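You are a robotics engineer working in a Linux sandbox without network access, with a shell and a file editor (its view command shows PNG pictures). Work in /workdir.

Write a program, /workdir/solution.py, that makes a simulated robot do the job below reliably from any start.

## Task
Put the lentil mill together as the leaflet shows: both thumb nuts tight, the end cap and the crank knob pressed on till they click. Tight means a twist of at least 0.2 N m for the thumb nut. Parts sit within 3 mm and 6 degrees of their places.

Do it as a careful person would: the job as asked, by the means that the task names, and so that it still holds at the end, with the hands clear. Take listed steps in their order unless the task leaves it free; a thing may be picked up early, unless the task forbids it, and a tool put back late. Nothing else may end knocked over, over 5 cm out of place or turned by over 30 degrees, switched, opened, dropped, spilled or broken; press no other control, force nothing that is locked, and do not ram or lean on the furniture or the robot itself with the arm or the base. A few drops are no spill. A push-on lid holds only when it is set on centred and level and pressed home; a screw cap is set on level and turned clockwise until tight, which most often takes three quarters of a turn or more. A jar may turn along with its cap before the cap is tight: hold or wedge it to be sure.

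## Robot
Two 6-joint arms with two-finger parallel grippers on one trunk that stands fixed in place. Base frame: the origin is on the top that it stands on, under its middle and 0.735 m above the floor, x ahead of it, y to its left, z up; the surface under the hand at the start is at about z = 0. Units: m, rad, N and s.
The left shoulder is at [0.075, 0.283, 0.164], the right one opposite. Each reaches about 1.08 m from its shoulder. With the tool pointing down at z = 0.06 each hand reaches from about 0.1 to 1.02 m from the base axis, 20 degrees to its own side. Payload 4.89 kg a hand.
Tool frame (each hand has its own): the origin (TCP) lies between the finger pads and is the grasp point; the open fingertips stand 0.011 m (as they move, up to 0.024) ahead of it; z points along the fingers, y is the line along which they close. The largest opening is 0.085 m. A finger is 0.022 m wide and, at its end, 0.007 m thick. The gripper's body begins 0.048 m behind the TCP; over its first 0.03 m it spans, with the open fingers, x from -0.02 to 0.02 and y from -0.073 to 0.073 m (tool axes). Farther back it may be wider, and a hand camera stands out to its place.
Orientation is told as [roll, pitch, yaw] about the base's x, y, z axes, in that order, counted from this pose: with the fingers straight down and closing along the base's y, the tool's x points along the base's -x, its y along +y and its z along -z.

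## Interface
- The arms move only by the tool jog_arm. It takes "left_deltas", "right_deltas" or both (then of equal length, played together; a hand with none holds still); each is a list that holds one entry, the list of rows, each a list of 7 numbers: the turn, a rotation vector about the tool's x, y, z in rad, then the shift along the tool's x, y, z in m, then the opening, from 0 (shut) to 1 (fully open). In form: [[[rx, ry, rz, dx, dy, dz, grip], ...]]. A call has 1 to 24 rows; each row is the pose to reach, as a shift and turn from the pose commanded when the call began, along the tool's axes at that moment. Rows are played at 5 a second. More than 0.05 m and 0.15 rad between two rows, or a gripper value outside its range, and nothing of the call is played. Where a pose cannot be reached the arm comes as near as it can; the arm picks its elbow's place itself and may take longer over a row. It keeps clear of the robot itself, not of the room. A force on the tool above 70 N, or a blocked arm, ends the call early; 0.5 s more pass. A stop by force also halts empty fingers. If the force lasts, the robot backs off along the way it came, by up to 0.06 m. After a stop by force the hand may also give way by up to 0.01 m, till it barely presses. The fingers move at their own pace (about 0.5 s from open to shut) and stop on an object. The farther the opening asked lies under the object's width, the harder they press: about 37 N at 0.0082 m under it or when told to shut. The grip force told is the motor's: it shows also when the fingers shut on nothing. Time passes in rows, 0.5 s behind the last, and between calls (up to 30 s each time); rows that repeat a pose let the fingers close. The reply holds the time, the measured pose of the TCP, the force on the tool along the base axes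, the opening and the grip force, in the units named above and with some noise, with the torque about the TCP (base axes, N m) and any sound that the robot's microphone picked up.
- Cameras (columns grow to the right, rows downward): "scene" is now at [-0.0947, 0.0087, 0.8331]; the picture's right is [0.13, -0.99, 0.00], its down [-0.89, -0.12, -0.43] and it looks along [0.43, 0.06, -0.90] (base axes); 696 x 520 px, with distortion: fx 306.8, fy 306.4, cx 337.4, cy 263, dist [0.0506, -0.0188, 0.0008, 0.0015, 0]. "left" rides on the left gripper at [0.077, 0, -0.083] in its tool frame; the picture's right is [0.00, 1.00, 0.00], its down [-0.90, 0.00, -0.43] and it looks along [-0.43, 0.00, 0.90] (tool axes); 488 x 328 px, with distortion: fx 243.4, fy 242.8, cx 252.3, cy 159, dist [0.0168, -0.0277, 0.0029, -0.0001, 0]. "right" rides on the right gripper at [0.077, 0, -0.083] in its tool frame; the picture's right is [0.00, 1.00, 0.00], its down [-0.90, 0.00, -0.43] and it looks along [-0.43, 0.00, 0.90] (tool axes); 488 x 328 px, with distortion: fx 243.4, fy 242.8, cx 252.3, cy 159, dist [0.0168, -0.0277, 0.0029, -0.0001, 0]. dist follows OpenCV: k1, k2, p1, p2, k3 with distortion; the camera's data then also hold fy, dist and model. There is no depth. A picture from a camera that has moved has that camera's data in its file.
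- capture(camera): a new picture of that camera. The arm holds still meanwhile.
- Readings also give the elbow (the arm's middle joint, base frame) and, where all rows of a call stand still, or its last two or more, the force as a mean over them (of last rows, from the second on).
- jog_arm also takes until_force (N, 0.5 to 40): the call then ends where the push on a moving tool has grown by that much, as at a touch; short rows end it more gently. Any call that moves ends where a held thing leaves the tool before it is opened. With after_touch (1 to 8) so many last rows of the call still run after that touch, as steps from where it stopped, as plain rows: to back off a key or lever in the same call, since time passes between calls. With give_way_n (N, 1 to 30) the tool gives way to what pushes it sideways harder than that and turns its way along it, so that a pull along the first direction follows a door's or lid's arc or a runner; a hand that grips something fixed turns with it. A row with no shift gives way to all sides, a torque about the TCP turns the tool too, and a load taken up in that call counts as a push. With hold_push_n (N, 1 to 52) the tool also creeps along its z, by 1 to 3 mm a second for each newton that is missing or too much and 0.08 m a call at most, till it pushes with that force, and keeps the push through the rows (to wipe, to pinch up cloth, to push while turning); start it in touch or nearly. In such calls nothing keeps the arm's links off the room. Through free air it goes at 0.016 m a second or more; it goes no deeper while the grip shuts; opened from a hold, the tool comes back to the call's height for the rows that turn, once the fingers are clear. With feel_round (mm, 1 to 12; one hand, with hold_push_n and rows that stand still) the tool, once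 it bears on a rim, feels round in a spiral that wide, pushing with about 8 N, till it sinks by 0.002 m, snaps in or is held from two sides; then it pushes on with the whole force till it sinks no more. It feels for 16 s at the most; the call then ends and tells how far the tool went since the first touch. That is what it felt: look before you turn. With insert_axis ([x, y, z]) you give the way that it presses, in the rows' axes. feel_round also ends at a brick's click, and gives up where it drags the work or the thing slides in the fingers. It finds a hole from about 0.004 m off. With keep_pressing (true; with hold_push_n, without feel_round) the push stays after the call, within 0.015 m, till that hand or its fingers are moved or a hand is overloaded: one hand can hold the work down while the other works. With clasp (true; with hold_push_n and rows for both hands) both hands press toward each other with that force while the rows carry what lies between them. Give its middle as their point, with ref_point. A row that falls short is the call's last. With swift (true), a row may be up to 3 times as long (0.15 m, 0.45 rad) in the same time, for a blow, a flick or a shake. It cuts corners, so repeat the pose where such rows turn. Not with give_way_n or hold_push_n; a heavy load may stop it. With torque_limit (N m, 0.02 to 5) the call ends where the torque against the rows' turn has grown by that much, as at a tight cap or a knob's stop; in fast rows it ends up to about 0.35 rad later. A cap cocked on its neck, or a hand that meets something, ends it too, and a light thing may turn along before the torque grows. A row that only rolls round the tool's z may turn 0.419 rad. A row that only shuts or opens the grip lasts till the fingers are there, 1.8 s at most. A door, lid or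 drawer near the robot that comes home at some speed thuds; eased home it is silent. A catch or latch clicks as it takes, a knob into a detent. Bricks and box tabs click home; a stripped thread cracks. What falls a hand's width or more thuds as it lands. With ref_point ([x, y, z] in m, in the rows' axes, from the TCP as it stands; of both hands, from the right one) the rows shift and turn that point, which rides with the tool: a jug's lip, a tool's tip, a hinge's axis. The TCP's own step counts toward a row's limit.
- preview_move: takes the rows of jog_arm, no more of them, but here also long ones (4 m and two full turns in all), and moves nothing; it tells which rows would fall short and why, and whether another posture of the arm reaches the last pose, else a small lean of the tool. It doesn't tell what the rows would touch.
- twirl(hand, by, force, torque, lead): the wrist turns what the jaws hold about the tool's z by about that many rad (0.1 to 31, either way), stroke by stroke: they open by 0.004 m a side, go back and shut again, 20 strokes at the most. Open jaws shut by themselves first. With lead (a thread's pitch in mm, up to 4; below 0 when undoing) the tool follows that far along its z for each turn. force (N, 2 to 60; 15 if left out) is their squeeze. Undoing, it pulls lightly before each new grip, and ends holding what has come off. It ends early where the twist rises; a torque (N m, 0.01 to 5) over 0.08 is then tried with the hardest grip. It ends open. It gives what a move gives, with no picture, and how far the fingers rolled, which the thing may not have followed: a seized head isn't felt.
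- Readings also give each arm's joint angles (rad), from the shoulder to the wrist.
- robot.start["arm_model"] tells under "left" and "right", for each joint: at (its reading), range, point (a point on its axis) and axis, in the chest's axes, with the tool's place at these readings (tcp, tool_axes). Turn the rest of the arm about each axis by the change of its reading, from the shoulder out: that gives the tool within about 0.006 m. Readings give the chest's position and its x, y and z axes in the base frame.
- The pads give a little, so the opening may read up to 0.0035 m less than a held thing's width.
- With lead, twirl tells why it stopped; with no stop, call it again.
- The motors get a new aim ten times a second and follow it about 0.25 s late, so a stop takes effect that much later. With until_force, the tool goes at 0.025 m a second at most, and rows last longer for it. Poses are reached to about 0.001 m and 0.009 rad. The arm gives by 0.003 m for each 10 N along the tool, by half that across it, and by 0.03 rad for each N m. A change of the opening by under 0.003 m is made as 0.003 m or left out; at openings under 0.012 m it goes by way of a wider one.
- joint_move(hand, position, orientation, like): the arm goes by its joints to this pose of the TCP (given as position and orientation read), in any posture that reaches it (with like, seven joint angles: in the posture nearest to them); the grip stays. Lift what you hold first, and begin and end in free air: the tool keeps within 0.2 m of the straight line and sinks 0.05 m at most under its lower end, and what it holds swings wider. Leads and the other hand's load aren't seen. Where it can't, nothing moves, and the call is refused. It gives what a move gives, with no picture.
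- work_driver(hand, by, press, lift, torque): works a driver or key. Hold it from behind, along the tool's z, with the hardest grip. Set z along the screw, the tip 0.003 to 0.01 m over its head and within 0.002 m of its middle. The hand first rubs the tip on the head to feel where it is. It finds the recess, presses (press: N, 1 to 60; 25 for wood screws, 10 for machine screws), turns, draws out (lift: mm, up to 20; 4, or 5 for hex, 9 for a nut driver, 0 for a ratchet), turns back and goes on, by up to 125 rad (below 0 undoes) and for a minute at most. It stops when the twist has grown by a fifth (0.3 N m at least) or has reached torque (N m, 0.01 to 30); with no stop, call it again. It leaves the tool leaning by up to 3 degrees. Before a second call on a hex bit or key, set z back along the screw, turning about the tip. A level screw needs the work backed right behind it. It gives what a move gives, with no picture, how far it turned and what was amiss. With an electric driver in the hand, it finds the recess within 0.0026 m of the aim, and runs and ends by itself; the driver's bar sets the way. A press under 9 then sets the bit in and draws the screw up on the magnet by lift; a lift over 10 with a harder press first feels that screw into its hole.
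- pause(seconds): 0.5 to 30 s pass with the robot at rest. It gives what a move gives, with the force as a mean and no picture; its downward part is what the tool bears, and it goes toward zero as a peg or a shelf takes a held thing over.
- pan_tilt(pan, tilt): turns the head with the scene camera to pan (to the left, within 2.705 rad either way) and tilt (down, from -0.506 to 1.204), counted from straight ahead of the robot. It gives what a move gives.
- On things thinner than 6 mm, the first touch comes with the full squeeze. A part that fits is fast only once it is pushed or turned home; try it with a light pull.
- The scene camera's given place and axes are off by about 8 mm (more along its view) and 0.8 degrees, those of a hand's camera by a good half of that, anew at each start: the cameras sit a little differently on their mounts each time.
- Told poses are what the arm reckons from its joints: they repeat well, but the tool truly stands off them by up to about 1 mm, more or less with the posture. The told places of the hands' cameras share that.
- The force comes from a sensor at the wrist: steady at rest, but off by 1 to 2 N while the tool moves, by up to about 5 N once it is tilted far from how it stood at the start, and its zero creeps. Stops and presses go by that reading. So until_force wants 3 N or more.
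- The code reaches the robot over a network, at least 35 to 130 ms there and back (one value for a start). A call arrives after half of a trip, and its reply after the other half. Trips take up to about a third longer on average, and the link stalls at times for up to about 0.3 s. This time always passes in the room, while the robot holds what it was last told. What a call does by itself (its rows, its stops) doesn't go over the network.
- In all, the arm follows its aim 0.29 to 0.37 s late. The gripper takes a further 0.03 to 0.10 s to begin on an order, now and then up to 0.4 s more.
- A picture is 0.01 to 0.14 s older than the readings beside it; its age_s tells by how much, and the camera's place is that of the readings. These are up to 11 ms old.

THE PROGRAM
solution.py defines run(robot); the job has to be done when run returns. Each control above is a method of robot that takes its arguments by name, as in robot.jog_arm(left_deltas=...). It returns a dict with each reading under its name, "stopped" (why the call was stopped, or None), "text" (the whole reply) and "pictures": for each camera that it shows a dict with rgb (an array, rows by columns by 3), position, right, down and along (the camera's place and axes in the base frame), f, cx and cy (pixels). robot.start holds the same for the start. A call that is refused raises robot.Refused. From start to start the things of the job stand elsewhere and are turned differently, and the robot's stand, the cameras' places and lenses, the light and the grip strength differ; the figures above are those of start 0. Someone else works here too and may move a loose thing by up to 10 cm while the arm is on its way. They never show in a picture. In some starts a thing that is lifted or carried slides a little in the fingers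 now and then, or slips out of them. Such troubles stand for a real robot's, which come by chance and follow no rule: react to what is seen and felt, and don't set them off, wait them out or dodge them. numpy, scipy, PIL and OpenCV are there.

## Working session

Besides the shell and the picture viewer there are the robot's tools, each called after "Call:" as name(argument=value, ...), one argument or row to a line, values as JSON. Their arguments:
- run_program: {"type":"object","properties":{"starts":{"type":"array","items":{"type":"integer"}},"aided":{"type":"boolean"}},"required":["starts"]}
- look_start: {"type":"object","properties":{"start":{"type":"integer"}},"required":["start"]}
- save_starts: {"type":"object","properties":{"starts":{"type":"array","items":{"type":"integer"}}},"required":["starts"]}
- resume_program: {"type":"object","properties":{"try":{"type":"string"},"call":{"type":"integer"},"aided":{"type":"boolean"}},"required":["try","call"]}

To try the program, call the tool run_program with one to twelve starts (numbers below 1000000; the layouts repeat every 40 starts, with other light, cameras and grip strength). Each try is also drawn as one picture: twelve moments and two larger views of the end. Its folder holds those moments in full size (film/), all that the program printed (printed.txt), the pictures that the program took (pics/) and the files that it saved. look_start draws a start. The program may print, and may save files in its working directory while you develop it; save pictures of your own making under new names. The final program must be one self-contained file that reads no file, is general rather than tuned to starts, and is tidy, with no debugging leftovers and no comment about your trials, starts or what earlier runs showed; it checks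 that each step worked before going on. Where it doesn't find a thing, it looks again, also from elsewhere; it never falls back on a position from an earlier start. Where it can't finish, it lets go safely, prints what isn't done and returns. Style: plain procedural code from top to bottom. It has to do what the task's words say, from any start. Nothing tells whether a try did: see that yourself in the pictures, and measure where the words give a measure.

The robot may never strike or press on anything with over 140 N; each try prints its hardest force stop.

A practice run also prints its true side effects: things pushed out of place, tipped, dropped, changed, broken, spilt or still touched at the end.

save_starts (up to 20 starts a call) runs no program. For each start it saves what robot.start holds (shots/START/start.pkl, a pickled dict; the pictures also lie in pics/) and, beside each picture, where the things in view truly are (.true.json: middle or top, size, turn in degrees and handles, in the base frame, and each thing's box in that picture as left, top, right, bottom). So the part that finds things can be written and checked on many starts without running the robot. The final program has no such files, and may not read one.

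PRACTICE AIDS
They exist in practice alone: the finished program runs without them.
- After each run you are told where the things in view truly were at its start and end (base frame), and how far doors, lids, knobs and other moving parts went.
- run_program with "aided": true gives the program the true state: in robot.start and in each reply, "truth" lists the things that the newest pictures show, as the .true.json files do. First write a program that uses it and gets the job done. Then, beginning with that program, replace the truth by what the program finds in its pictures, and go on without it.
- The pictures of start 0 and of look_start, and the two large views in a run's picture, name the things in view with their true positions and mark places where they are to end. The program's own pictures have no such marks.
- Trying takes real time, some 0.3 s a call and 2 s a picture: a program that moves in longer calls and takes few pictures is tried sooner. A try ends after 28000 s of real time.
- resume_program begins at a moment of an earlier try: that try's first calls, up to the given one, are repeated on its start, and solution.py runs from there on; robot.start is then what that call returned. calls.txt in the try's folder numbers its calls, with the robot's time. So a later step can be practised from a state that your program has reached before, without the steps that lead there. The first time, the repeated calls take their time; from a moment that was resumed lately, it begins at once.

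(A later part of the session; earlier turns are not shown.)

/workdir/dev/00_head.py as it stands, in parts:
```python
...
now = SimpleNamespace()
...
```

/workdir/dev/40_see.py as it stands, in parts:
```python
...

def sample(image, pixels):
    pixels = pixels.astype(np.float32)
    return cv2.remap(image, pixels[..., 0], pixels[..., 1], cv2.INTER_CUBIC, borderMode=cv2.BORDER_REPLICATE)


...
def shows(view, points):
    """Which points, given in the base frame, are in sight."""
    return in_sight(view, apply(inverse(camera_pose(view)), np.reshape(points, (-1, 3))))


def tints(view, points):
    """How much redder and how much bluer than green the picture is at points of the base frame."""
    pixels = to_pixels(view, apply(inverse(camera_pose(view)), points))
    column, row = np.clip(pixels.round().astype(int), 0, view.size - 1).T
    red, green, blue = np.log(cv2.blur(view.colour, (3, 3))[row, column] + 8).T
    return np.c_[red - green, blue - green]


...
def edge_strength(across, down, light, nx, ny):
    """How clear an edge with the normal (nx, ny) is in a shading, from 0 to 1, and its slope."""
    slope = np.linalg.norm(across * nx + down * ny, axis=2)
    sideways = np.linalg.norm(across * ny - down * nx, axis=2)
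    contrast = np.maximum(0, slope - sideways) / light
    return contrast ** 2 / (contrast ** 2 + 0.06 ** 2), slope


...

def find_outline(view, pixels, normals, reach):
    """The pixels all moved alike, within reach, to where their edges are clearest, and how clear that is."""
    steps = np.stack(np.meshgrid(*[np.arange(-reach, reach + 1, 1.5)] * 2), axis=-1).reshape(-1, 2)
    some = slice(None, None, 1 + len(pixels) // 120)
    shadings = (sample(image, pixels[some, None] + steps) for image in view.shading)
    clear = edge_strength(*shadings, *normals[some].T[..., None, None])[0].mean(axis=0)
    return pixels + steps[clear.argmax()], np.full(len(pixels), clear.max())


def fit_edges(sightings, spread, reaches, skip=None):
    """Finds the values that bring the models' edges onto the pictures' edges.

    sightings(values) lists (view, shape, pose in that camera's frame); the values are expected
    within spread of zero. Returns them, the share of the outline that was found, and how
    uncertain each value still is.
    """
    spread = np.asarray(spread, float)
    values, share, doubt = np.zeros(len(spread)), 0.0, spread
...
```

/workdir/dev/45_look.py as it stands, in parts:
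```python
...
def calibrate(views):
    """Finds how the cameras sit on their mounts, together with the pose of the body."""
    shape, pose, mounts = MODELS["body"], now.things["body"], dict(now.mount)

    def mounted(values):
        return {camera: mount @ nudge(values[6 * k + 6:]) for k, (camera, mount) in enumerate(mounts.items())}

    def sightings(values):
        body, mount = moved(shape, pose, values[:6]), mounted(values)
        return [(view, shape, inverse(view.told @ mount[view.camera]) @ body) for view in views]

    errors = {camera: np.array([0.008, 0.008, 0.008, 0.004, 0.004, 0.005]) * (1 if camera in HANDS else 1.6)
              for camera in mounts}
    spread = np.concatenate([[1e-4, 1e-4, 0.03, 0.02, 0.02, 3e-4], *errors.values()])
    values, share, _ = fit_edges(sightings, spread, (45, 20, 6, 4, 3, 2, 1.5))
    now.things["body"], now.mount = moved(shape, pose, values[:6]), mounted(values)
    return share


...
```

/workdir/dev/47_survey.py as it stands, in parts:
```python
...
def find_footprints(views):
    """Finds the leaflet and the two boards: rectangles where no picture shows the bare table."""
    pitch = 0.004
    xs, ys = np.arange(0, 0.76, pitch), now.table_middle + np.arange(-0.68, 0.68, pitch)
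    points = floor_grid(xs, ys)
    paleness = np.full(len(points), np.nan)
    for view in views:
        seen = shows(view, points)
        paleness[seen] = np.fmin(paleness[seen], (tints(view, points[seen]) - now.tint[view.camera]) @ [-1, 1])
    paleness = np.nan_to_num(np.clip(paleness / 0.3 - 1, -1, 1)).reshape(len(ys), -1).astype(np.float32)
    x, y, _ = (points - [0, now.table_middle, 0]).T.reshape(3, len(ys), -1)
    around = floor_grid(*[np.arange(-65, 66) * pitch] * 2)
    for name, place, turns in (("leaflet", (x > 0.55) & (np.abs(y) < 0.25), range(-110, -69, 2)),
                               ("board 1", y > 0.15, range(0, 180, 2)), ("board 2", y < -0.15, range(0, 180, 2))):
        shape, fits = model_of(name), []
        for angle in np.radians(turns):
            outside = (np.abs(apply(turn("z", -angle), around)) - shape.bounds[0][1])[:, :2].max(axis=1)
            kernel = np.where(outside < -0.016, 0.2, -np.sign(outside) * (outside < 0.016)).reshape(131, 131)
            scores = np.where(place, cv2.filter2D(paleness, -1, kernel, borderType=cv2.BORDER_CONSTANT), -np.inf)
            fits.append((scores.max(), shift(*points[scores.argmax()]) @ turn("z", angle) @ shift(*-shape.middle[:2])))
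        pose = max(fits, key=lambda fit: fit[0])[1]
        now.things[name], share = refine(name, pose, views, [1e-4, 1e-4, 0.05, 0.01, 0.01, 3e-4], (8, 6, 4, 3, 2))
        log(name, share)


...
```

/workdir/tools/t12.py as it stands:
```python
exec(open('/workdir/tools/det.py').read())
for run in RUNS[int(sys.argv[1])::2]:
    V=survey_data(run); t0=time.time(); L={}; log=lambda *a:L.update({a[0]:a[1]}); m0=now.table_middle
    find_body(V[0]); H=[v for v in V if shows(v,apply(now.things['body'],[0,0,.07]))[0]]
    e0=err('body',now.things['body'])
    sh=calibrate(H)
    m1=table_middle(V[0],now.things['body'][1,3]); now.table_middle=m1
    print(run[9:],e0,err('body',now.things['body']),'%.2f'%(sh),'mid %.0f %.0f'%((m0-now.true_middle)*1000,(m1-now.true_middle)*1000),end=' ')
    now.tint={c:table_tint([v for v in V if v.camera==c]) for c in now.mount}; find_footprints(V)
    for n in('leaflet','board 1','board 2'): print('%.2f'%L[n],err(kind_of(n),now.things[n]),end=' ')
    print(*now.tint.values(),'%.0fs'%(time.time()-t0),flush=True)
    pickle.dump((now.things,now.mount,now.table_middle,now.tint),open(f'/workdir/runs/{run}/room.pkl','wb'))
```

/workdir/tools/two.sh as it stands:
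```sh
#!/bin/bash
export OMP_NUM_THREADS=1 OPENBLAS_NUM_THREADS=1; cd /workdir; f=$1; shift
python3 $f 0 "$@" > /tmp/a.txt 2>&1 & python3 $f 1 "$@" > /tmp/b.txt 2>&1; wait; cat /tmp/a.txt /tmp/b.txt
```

View /workdir/pics/a.png

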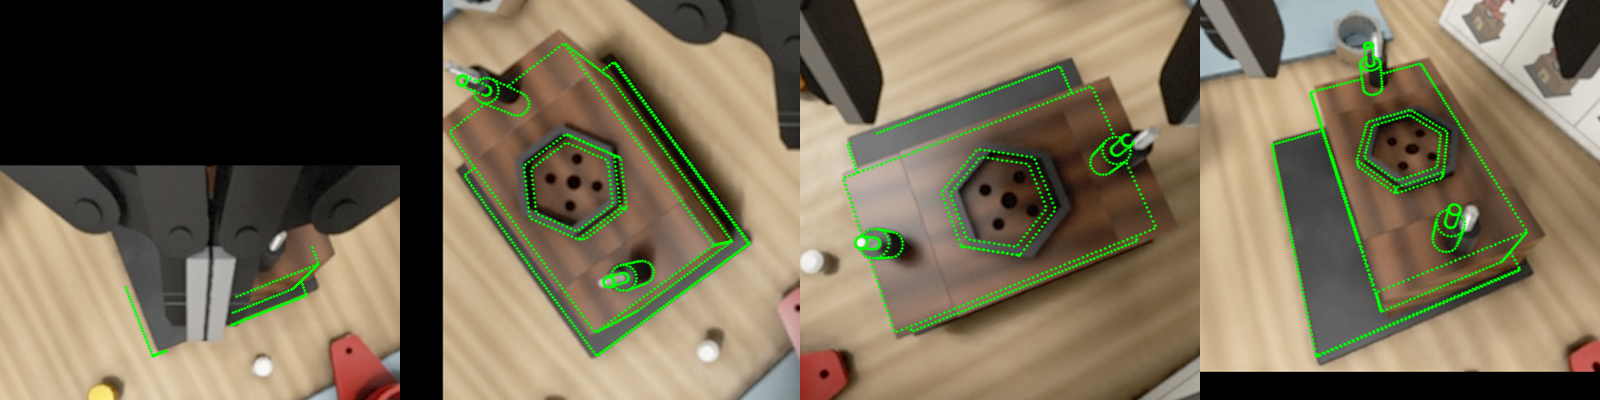

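```bash
cd /workdir && python3 - <<'EOF'
s=open('dev/40_see.py').read()
old=s[s.index('def find_outline'):s.index('def fit_edges')]
new='''def find_outline(view, pixels, normals, reach):
    """The pixels shifted and scaled all alike to where their edges are clearest, and how clear that is."""
    steps = np.stack(np.meshgrid(*[np.arange(-reach, reach + 1, 2.0)] * 2), axis=-1).reshape(-1, 2)
    some = slice(None, None, 1 + len(pixels) // 80)
    fits = []
    for growth in (0, -0.025, 0.025, -0.05, 0.05):
        grown = pixels + growth * (pixels - pixels.mean(axis=0))
        shadings = (sample(image, grown[some, None] + steps, cv2.INTER_NEAREST) for image in view.shading)
        clear = edge_strength(*shadings, *normals[some].T[..., None, None])[0].mean(axis=0)
        fits.append((grown + steps[clear.argmax()], np.full(len(pixels), clear.max())))
    return max(fits, key=lambda fit: fit[1][0])


'''
s=s.replace(old,new).replace("def sample(image, pixels):","def sample(image, pixels, method=cv2.INTER_CUBIC):").replace("pixels[..., 1], cv2.INTER_CUBIC, borderMode","pixels[..., 1], method, borderMode")
open('dev/40_see.py','w').write(s)
s=open('dev/45_look.py').read()
s=s.replace("(45, 20, 6, 4, 3, 2, 1.5)","(40, 20, 10, 6, 4, 3, 2, 1.5)").replace("0.004, 0.004, 0.005]) *","0.004, 0.004, 0.008]) *")
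open('dev/45_look.py','w').write(s)
s=open('dev/47_survey.py').read()
old=s[s.index('    paleness = np.full(len(points), np.nan)'):s.index('    x, y, _ = (points')]
new='''    strange = np.full((len(views), len(points)), np.inf)
    for row, view in zip(strange, views):
        seen = shows(view, points)
        row[seen] = np.abs(tints(view, points[seen]) - now.tint[view.camera]).sum(axis=1)
    strange = np.sort(strange, axis=0)[np.isfinite(strange).sum(axis=0) // 2 % len(views), np.arange(len(points))]
    strange = (np.minimum(strange / 0.25 - 1, 1) * np.isfinite(strange)).reshape(len(ys), -1)
'''
s=s.replace(old,new).replace("cv2.filter2D(paleness,","cv2.filter2D(strange,").replace("where no picture shows the bare table","where the pictures do not show the bare table")
open('dev/47_survey.py','w').write(s)
EOF
tools/two.sh tools/t12.py | sed 's/, /,/g' | cut -c1-100
```

```text
0 (21,0,0) (1,0,0) 0.68 mid 30 -0 0.57 (3,0,0) 0.47 (0,0,0) 0.57 (1,0,0) [ 0.3  -0.46] [ 0.31 -0.46]
2 (7,0,-1) (0,0,0) 0.70 mid -15 -10 0.54 (3,0,-1) 0.56 (0,0,0) 0.55 (2,0,0) [ 0.26 -0.44] [ 0.21 -0.
7 (17,0,0) (1,0,0) 0.65 mid -20 -10 0.47 (3,0,0) 0.41 (0,0,0) 0.58 (1,0,0) [ 0.11 -0.29] [ 0.18 -0.3
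14 (3,0,0) (1,0,0) 0.69 mid 5 -5 0.45 (19,0,0) 0.48 (1,0,0) 0.53 (1,0,0) [ 0.25 -0.4 ] [ 0.24 -0.39]
29 (9,0,-1) (0,0,0) 0.68 mid -25 -5 0.64 (3,0,0) 0.59 (0,0,0) 0.60 (1,0,0) [ 0.23 -0.37] [ 0.21 -0.3
1 (4,0,-1) (1,0,0) 0.67 mid -0 -10 0.36 (19,0,0) 0.58 (2,0,0) 0.53 (1,0,0) [ 0.3 -0.4] [ 0.27 -0.38]
3 (11,0,0) (0,0,0) 0.71 mid -25 -15 0.57 (3,0,0) 0.54 (1,0,0) 0.52 (2,0,0) [ 0.23 -0.43] [ 0.31 -0.4
10 (30,0,-1) (2,0,0) 0.65 mid -30 -10 0.29 (25,0,1) 0.52 (1,0,0) 0.53 (1,0,0) [ 0.25 -0.43] [ 0.25 -
17 (9,0,0) (1,0,0) 0.68 mid -10 -10 0.49 (2,0,-1) 0.60 (0,0,0) 0.55 (1,0,0) [ 0.23 -0.36] [ 0.24 -0.
30 (14,0,1) (0,0,0) 0.72 mid -20 -0 0.56 (2,0,0) 0.57 (0,0,0) 0.54 (1,0,0) [ 0.22 -0.33] [ 0.23 -0.3
```

```bash
cd /workdir && ls -la dev tools && wc -l dev/*.py
```

```text
dev:
total 176
drwxr-xr-x 2 agent agent  4096 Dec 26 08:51 .
drwxr-xr-x 9 agent agent  4096 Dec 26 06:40 ..
-rw-r--r-- 1 agent agent  2783 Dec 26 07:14 00_head.py
-rw-r--r-- 1 agent agent  4163 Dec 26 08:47 10_solid.py
-rw-r--r-- 1 agent agent  4950 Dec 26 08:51 11_models.py
-rw-r--r-- 1 agent agent   341 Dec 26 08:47 12_rest.py
-rw-r--r-- 1 agent agent  6496 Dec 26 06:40 20_arm.py
-rw-r--r-- 1 agent agent  3473 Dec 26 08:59 25_world.py
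-rw-r--r-- 1 agent agent  5955 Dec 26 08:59 30_move.py
-rw-r--r-- 1 agent agent 11979 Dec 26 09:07 40_see.py
-rw-r--r-- 1 agent agent  6632 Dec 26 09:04 42_search.py
-rw-r--r-- 1 agent agent  4140 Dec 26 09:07 45_look.py
-rw-r--r-- 1 agent agent  5056 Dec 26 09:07 47_survey.py
-rw-r--r-- 1 agent agent  5141 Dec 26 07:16 50_grasp.py
-rw-r--r-- 1 agent agent  3120 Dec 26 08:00 60_handle.py
-rw-r--r-- 1 agent agent  2157 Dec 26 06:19 base.py
-rw-r--r-- 1 agent agent   813 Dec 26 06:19 ex1.py
-rw-r--r-- 1 agent agent  1428 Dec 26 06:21 ex2.py
-rw-r--r-- 1 agent agent  1076 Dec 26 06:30 ex3.py
-rw-r--r-- 1 agent agent   470 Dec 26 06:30 kin0.py
-rw-r--r-- 1 agent agent  3104 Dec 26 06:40 x_data.py
-rw-r--r-- 1 agent agent  3397 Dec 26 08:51 x_lib.py
-rw-r--r-- 1 agent agent  2996 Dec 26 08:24 x_m0.py
-rw-r--r-- 1 agent agent  4206 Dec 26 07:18 x_m1.py
-rw-r--r-- 1 agent agent  1144 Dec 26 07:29 x_m2.py
-rw-r--r-- 1 agent agent   603 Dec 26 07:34 x_m3.py
-rw-r--r-- 1 agent agent  2889 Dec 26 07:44 x_m4.py
-rw-r--r-- 1 agent agent  1948 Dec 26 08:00 x_m5.py
-rw-r--r-- 1 agent agent  2199 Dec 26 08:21 x_m6.py
-rw-r--r-- 1 agent agent  2462 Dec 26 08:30 x_m7.py
-rw-r--r-- 1 agent agent  1007 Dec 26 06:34 x_prev.py
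-rw-r--r-- 1 agent agent    80 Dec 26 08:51 x_s.py
-rw-r--r-- 1 agent agent  2614 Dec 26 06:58 x_survey.py

tools:
total 124
drwxr-xr-x 2 agent agent 4096 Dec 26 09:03 .
drwxr-xr-x 9 agent agent 4096 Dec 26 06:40 ..
-rwxr-xr-x 1 agent agent   97 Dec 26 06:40 build.sh
-rw-r--r-- 1 agent agent  981 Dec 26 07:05 closeups.py
-rw-r--r-- 1 agent agent 1294 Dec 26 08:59 det.py
-rw-r--r-- 1 agent agent 2676 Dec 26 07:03 dims.py
-rw-r--r-- 1 agent agent 1025 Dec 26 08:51 fake.py
-rw-r--r-- 1 agent agent 1530 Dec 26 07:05 fitbody.py
-rw-r--r-- 1 agent agent 3987 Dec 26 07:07 fitparts.py
-rw-r--r-- 1 agent agent 1310 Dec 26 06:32 geo.py
-rw-r--r-- 1 agent agent 1084 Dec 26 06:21 mont.py
-rw-r--r-- 1 agent agent 1174 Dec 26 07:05 mounts.pkl
-rw-r--r-- 1 agent agent 1174 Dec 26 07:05 mounts2.pkl
-rw-r--r-- 1 agent agent 2030 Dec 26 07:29 off.py
-rw-r--r-- 1 agent agent  797 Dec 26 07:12 t1.py
-rw-r--r-- 1 agent agent  443 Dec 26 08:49 t10.py
-rw-r--r-- 1 agent agent  372 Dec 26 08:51 t11.py
-rw-r--r-- 1 agent agent  920 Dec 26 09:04 t12.py
-rw-r--r-- 1 agent agent  536 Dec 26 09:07 t13.py
-rw-r--r-- 1 agent agent 1300 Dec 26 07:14 t2.py
-rw-r--r-- 1 agent agent  250 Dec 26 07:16 t3.py
-rw-r--r-- 1 agent agent  885 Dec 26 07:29 t4.py
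-rw-r--r-- 1 agent agent 1017 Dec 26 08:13 t5.py
-rw-r--r-- 1 agent agent  693 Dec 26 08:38 t6.py
-rw-r--r-- 1 agent agent  240 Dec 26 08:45 t7.py
-rw-r--r-- 1 agent agent 1587 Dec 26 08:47 t8.py
-rw-r--r-- 1 agent agent  394 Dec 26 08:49 t9.py
-rw-r--r-- 1 agent agent  707 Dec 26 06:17 tab.py
-rw-r--r-- 1 agent agent  629 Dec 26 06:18 tab2.py
-rw-r--r-- 1 agent agent  621 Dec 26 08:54 truth.py
-rwxr-xr-x 1 agent agent  193 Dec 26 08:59 two.sh
   97 dev/00_head.py
   90 dev/10_solid.py
   83 dev/11_models.py
    9 dev/12_rest.py
  124 dev/20_arm.py
   81 dev/25_world.py
  135 dev/30_move.py
  244 dev/40_see.py
  133 dev/42_search.py
   80 dev/45_look.py
   97 dev/47_survey.py
  103 dev/50_grasp.py
   75 dev/60_handle.py
   49 dev/base.py
   19 dev/ex1.py
   28 dev/ex2.py
   21 dev/ex3.py
   10 dev/kin0.py
   55 dev/x_data.py
   43 dev/x_lib.py
   44 dev/x_m0.py
   69 dev/x_m1.py
   24 dev/x_m2.py
    9 dev/x_m3.py
   44 dev/x_m4.py
   29 dev/x_m5.py
   33 dev/x_m6.py
   40 dev/x_m7.py
   21 dev/x_prev.py
    2 dev/x_s.py
   47 dev/x_survey.py
 1938 total
```

```bash
cd /workdir && cat dev/00_head.py dev/10_solid.py dev/11_models.py dev/12_rest.py
```

```text
"""Assembles the lentil mill: drawer, spindle, cone, ring, hopper, nuts, sleeve, crank, knob, cap.

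Every part is described by a small solid model. The models are matched to the hand cameras'
pictures to find the parts, and they serve as obstacles when grasps and routes are chosen.
Lengths are in metres unless a name or a comment says mm; a pose is a 4 x 4 matrix.
"""
import functools
import itertools
import math
from types import SimpleNamespace

import cv2
import numpy as np
from scipy import ndimage
from scipy.spatial import ConvexHull
from scipy.spatial.transform import Rotation

MM = 0.001
HANDS = ("left", "right")

# What the program knows while it runs.
now = SimpleNamespace()


class Failed(Exception):
    """A step did not work."""


# ---------------------------------------------------------------------------------------------
# Poses
# ---------------------------------------------------------------------------------------------

def shift(x=0.0, y=0.0, z=0.0):
    pose = np.eye(4)
    pose[:3, 3] = x, y, z
    return pose


def turn(axis, angle):
    """The turn about "x", "y" or "z"; an array of angles gives an array of poses."""
    angle = np.asarray(angle, float)
    i, j = {"x": (1, 2), "y": (2, 0), "z": (0, 1)}[axis]
    pose = np.broadcast_to(np.eye(4), angle.shape + (4, 4)).copy()
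    pose[..., i, i] = pose[..., j, j] = np.cos(angle)
    pose[..., j, i] = np.sin(angle)
    pose[..., i, j] = -np.sin(angle)
    return pose


def nudge(step):
    """The pose of a step: a rotation vector and then a shift."""
    pose = shift(*step[3:6])
    pose[:3, :3] = Rotation.from_rotvec(step[:3]).as_matrix()
    return pose


def inverse(pose):
    return np.linalg.inv(pose)


def step_between(start, end):
    """The turn and the shift from one pose to another, in the axes of the first."""
    change = inverse(start) @ end
    return np.r_[Rotation.from_matrix(change[:3, :3]).as_rotvec(), change[:3, 3]]


def apply(pose, points):
    return np.asarray(points) @ pose[:3, :3].T + pose[:3, 3]


def unit(vectors):
    return vectors / (np.linalg.norm(vectors, axis=-1, keepdims=True) + 1e-12)


def wrap(angle, period=2 * math.pi):
    return (angle + period / 2) % period - period / 2


def heading(pose):
    return math.atan2(pose[1, 0], pose[0, 0])


def lean(pose):
    """The angle between a pose's z and the vertical."""
    return math.acos(min(1.0, max(-1.0, pose[2, 2])))


def straight(start, end, spacing=0.01):
    """Poses along the straight way from start to end, both included."""
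    step = step_between(start, end)
    count = max(1, math.ceil(max(np.linalg.norm(step[3:]), 0.2 * np.linalg.norm(step[:3])) / spacing))
    return np.array([start @ nudge(step * k / count) for k in range(count + 1)])


DOWN = turn("y", math.pi)


# ---------------------------------------------------------------------------------------------
# Solid models. Sizes in this section are in mm.
# ---------------------------------------------------------------------------------------------

def circle(radius, x=0.0, y=0.0, sides=24, phase=0.0):
    angles = phase + np.arange(sides) * 2 * math.pi / sides
    return np.c_[x + radius * np.cos(angles), y + radius * np.sin(angles)]


def hexagon(across_flats):
    """A hexagon with two of its flats facing along x."""
    return circle(across_flats / math.sqrt(3), sides=6, phase=math.pi / 6)


def rectangle(x0, x1, y0, y1):
    return np.array([(x0, y0), (x1, y0), (x1, y1), (x0, y1)], float)


def level(outline, z):
    return np.c_[outline, np.full(len(outline), float(z))]


def prism(outline, z0, z1):
    return np.vstack([level(outline, z0), level(outline, z1)])


def block(x0, x1, y0, y1, z0, z1):
    return prism(rectangle(x0, x1, y0, y1), z0, z1)


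def lathe(*profile, x=0.0, y=0.0):
    """A convex solid of revolution through (radius, height) pairs."""
    return np.vstack([level(circle(radius, x, y), z) for radius, z in profile])


def lying(solid):
    """The solid with its y and z exchanged."""
    return solid[:, [0, 2, 1]]


def on_top(outline, z):
    return level(outline, z), (0, 0, 1)


def underneath(outline, z):
    return level(outline, z), (0, 0, -1)


def model(solids, marks=(), spacing=1.5, symmetry=1, reversible=False, rests=(), grips=()):
    """A thing made of convex solids, with marks: outlines on its faces, such as rims of holes.

    It holds points along all edges (with the normals of the two faces that meet there), the
    planes of each solid, and a box or cylinder round each solid. Its rests are the ways in which
    it can lie other than upright, each given as a turn (degrees) about x and about y.
    """
    edges, planes, bounds = [], [], []
    for corners in solids:
        hull = ConvexHull(corners)
        normals = hull.equations[:, :3]
        for face, (triangle, neighbours) in enumerate(zip(hull.simplices, hull.neighbors)):
            for k, neighbour in enumerate(neighbours):
                if neighbour > face and normals[face] @ normals[neighbour] < 0.9999:
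                    edges.append((*corners[np.delete(triangle, k)], normals[face], normals[neighbour]))
        planes.append(np.unique(hull.equations.round(4), axis=0) * [1, 1, 1, MM])
        low, high = corners.min(axis=0), corners.max(axis=0)
        middle, half = (low + high) / 2, (high - low) / 2
        reach = np.linalg.norm((corners - middle)[:, :2], axis=1).max()
        is_round = reach < 1.17 * half[:2].min()
        bounds.append((middle * MM, (np.array([reach, reach, half[2]]) if is_round else half) * MM, is_round))
    for outline, normal in marks:
        edges += [(a, b, normal, normal) for a, b in zip(outline, np.roll(outline, 1, axis=0))]
    start, end, first, second = np.array(edges, float).transpose(1, 0, 2)
    length = np.linalg.norm(end - start, axis=1)
    count = np.maximum(1, np.round(length / spacing)).astype(int)
    edge = np.repeat(np.arange(len(count)), count)
    share = np.concatenate([(np.arange(n) + 0.5) / n for n in count])
    bend = (first * second).sum(axis=1)
    corners = np.vstack(solids) * MM
    middle = (corners.min(axis=0) + corners.max(axis=0)) / 2
    rests = [turn("x", x) @ turn("y", y) @ shift(*-middle) for x, y in np.radians([(0, 0), *rests])]
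    return SimpleNamespace(
        points=(start[edge] + share[:, None] * (end - start)[edge]) * MM, tangents=unit(end - start)[edge],
        first=first[edge], second=second[edge], sharp=((bend < 0.8) | (bend > 0.9999))[edge],
        lengths=(length / count)[edge] * MM, planes=np.vstack(planes), bounds=bounds,
        plane_starts=np.cumsum([0] + [len(p) for p in planes[:-1]]), solids=[solid * MM for solid in solids],
        corners=corners[ConvexHull(corners).vertices], middle=middle,
        radius=np.linalg.norm(corners - middle, axis=1).max(), symmetry=symmetry, reversible=reversible,
        rests=np.array([shift(z=-apply(rest, corners)[:, 2].min()) @ rest for rest in rests]), grips=grips)


def grip(width, low, high, step, half=0.0, x=0.0, y=0.0, first=0.0):
    """Where fingers can hold a part: on two sides a width apart, from height low to high.

    They may close along the part's y turned by first plus any multiple of step (degrees). Flat
    sides reach half to either side of (x, y); round ones are touched along a line.
    """
    return SimpleNamespace(width=width * MM, centre=np.array([x, y, (low + high) / 2]) * MM,
                           half=np.array([half, (high - low) / 2]) * MM,
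                           turns=np.radians(np.arange(first, first + 360, step)))


# Each frame has z up as assembled. The body's x runs from stud to stud, its y away from the slot.
# The symmetry is the number of turns about z that leave a part as it is (ROUND for any turn).
ROUND = 24
MODELS = {
    "body": model(
        [block(-95, 95, -100, 60, 0, 6), block(-85, 85, -50, 50, 6, 68.4), prism(hexagon(60), 68.4, 76.6),
         *[lathe((7.9, 68.4), (7.9, 94.3), x=x) for x in (-71, 71)],
         *[lathe((3, 94.3), (3, 111.3), x=x) for x in (-71, 71)]],
        [on_top(hexagon(50.7), 76.6), (lying(level(rectangle(-28.6, 28.6, 6, 52.6), -50)), (0, -1, 0))],
        spacing=3),
    "drawer": model(
        [block(-28, 28, 0, 88, 0, 36), block(-30, 30, -6.7, 0, 0, 41.7), lying(lathe((4, -14), (4, -6.7), y=24)),
         lying(lathe((6.3, -25.6), (7.8, -24.1), (7.8, -15.6), (6.3, -14.1), y=24))],
        [on_top(rectangle(-23.8, 23.8, 4.2, 83.8), 36)], spacing=2.5, rests=[(0, 90), (0, -90), (184, 0)],
        grips=[grip(56, 4, 36, 180, half=14, y=y, first=90) for y in (19, 44)]),
    "spindle": model(
        [lathe((4, 0), (4, 15)), lathe((8, 15), (8, 19)), prism(hexagon(9), 19, 109.3),
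         lathe((3.4, 109.3), (3.4, 121), (2.4, 122))], symmetry=6, rests=[(0, 92)],
        grips=[grip(9, z - 12, z + 12, 60, half=2.5, first=30) for z in (95, 65)]),
    "cone": model(
        [lathe((16.5, 0), (16.5, 9.4), (9.7, 23.2))], [on_top(hexagon(9.2), 23.2), underneath(hexagon(9.6), 0)],
        symmetry=6, rests=[(0, 90), (0, 116), (0, 180)], grips=[grip(33, 0, 9.4, 15)]),
    "ring": model(
        [prism(hexagon(50), 0, 26)], [on_top(circle(21.4), 26), underneath(circle(21.4), 0)],
        spacing=2, symmetry=6, reversible=True, rests=[(0, 90)], grips=[grip(50, 10, 26, 60, half=14, first=30)]),
    "hopper": model(
        [prism([(83, 12), (28, 28), (-28, 28), (-83, 12), (-83, -12), (-28, -28), (28, -28), (83, -12)], 0, 5),
         lathe((24.8, 5), (34, 28), (34, 44))],
        [on_top(circle(30.3), 44), on_top(circle(10.8), 44), on_top(circle(7), 44),
         on_top(circle(3.2, 71, sides=12), 5), on_top(circle(3.2, -71, sides=12), 5)],
        spacing=2.5, symmetry=2, rests=[(78, 0), (180, 0)], grips=[grip(68, 28, 44, 15)]),
    "nut": model(
        [lathe((7, 0), (7, 14.5)), lathe((12.4, 14.5), (12.4, 24), (10.8, 26.5))], [underneath(circle(3.8), 0)],
        symmetry=ROUND, rests=[(0, 70), (0, 90), (0, 180)], grips=[grip(24.6, 14.5, 24.5, 15), grip(14, 0, 12, 15)]),
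    "sleeve": model(
        [lathe((9, 0), (9, 12))], [on_top(circle(5.9), 12), underneath(circle(5.9), 0)],
        symmetry=ROUND, reversible=True, rests=[(0, 90)], grips=[grip(18, 0, 12, 15)]),
    "crank": model(
        [lathe((10, 0), (10, 12)), block(0, 75, -5.9, 5.9, 0, 6.8), lathe((9, 0), (9, 7.4), x=75),
         lathe((3.8, 7.4), (3.8, 21), x=75)], [on_top(hexagon(9.5), 12), underneath(hexagon(9.5), 0)],
        rests=[(90, 0), (-90, 0), (0, 186)], grips=[grip(20, 0, 12, 15)]),
    "knob": model(
        [lathe((9, 0), (9.2, 20)), lathe((8.2, 14.2), (13.6, 24), (13.6, 34), (9, 40))], [underneath(circle(4.2), 0)],
        symmetry=ROUND, rests=[(0, 79), (0, 90), (0, 180)], grips=[grip(27, 24, 34, 15)]),
    "cap": model(
        [lathe((8, 0), (8, 16), (5, 19))], [underneath(circle(4), 0)],
        symmetry=ROUND, rests=[(0, 90), (0, 135), (0, 180)], grips=[grip(16, 0, 16, 15)]),
    "holder": model([lathe((13, 0), (13, 15))], symmetry=ROUND),
    "board": model([block(-135, 135, -150, 150, 0, 10)], spacing=6, symmetry=2),
    "leaflet": model(
        [np.array([(x, y, z) for x in (-210, 210) for y, z in ((0, 0), (134, 265), (193, 0))], float)], spacing=6),
    "clutter": model([block(130, 700, -900, 900, 0, 135),
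                      lying(prism([(490, 0), (625, 270), (740, 270), (740, 0)], -900, 900))], spacing=100),
}

# Where each part belongs, in the body's frame.
SEATS = {
    "drawer": shift(0, -0.05, 0.008), "spindle": shift(z=0.0525), "cone": shift(z=0.0715), "ring": shift(z=0.068),
    "hopper": shift(z=0.094), "nut 1": shift(-0.071, 0, 0.099), "nut 2": shift(0.071, 0, 0.099),
    "sleeve": shift(z=0.138), "crank": shift(z=0.15), "knob": shift(0.075, 0, 0.1575), "cap": shift(z=0.162),
}


def kind_of(name):
    """Things of one kind are named by the kind and a number, as "nut 2"."""
    return name.split()[0]


def model_of(name):
    return MODELS[kind_of(name)]


def alike(name, pose):
    """All poses in which a part is as it is at this one."""
    shape = model_of(name)
    poses = pose @ turn("z", np.arange(shape.symmetry) * 2 * math.pi / shape.symmetry)
    if shape.reversible:
        poses = np.concatenate([poses, poses @ shift(z=2 * shape.middle[2]) @ turn("x", math.pi)])
    return poses
```

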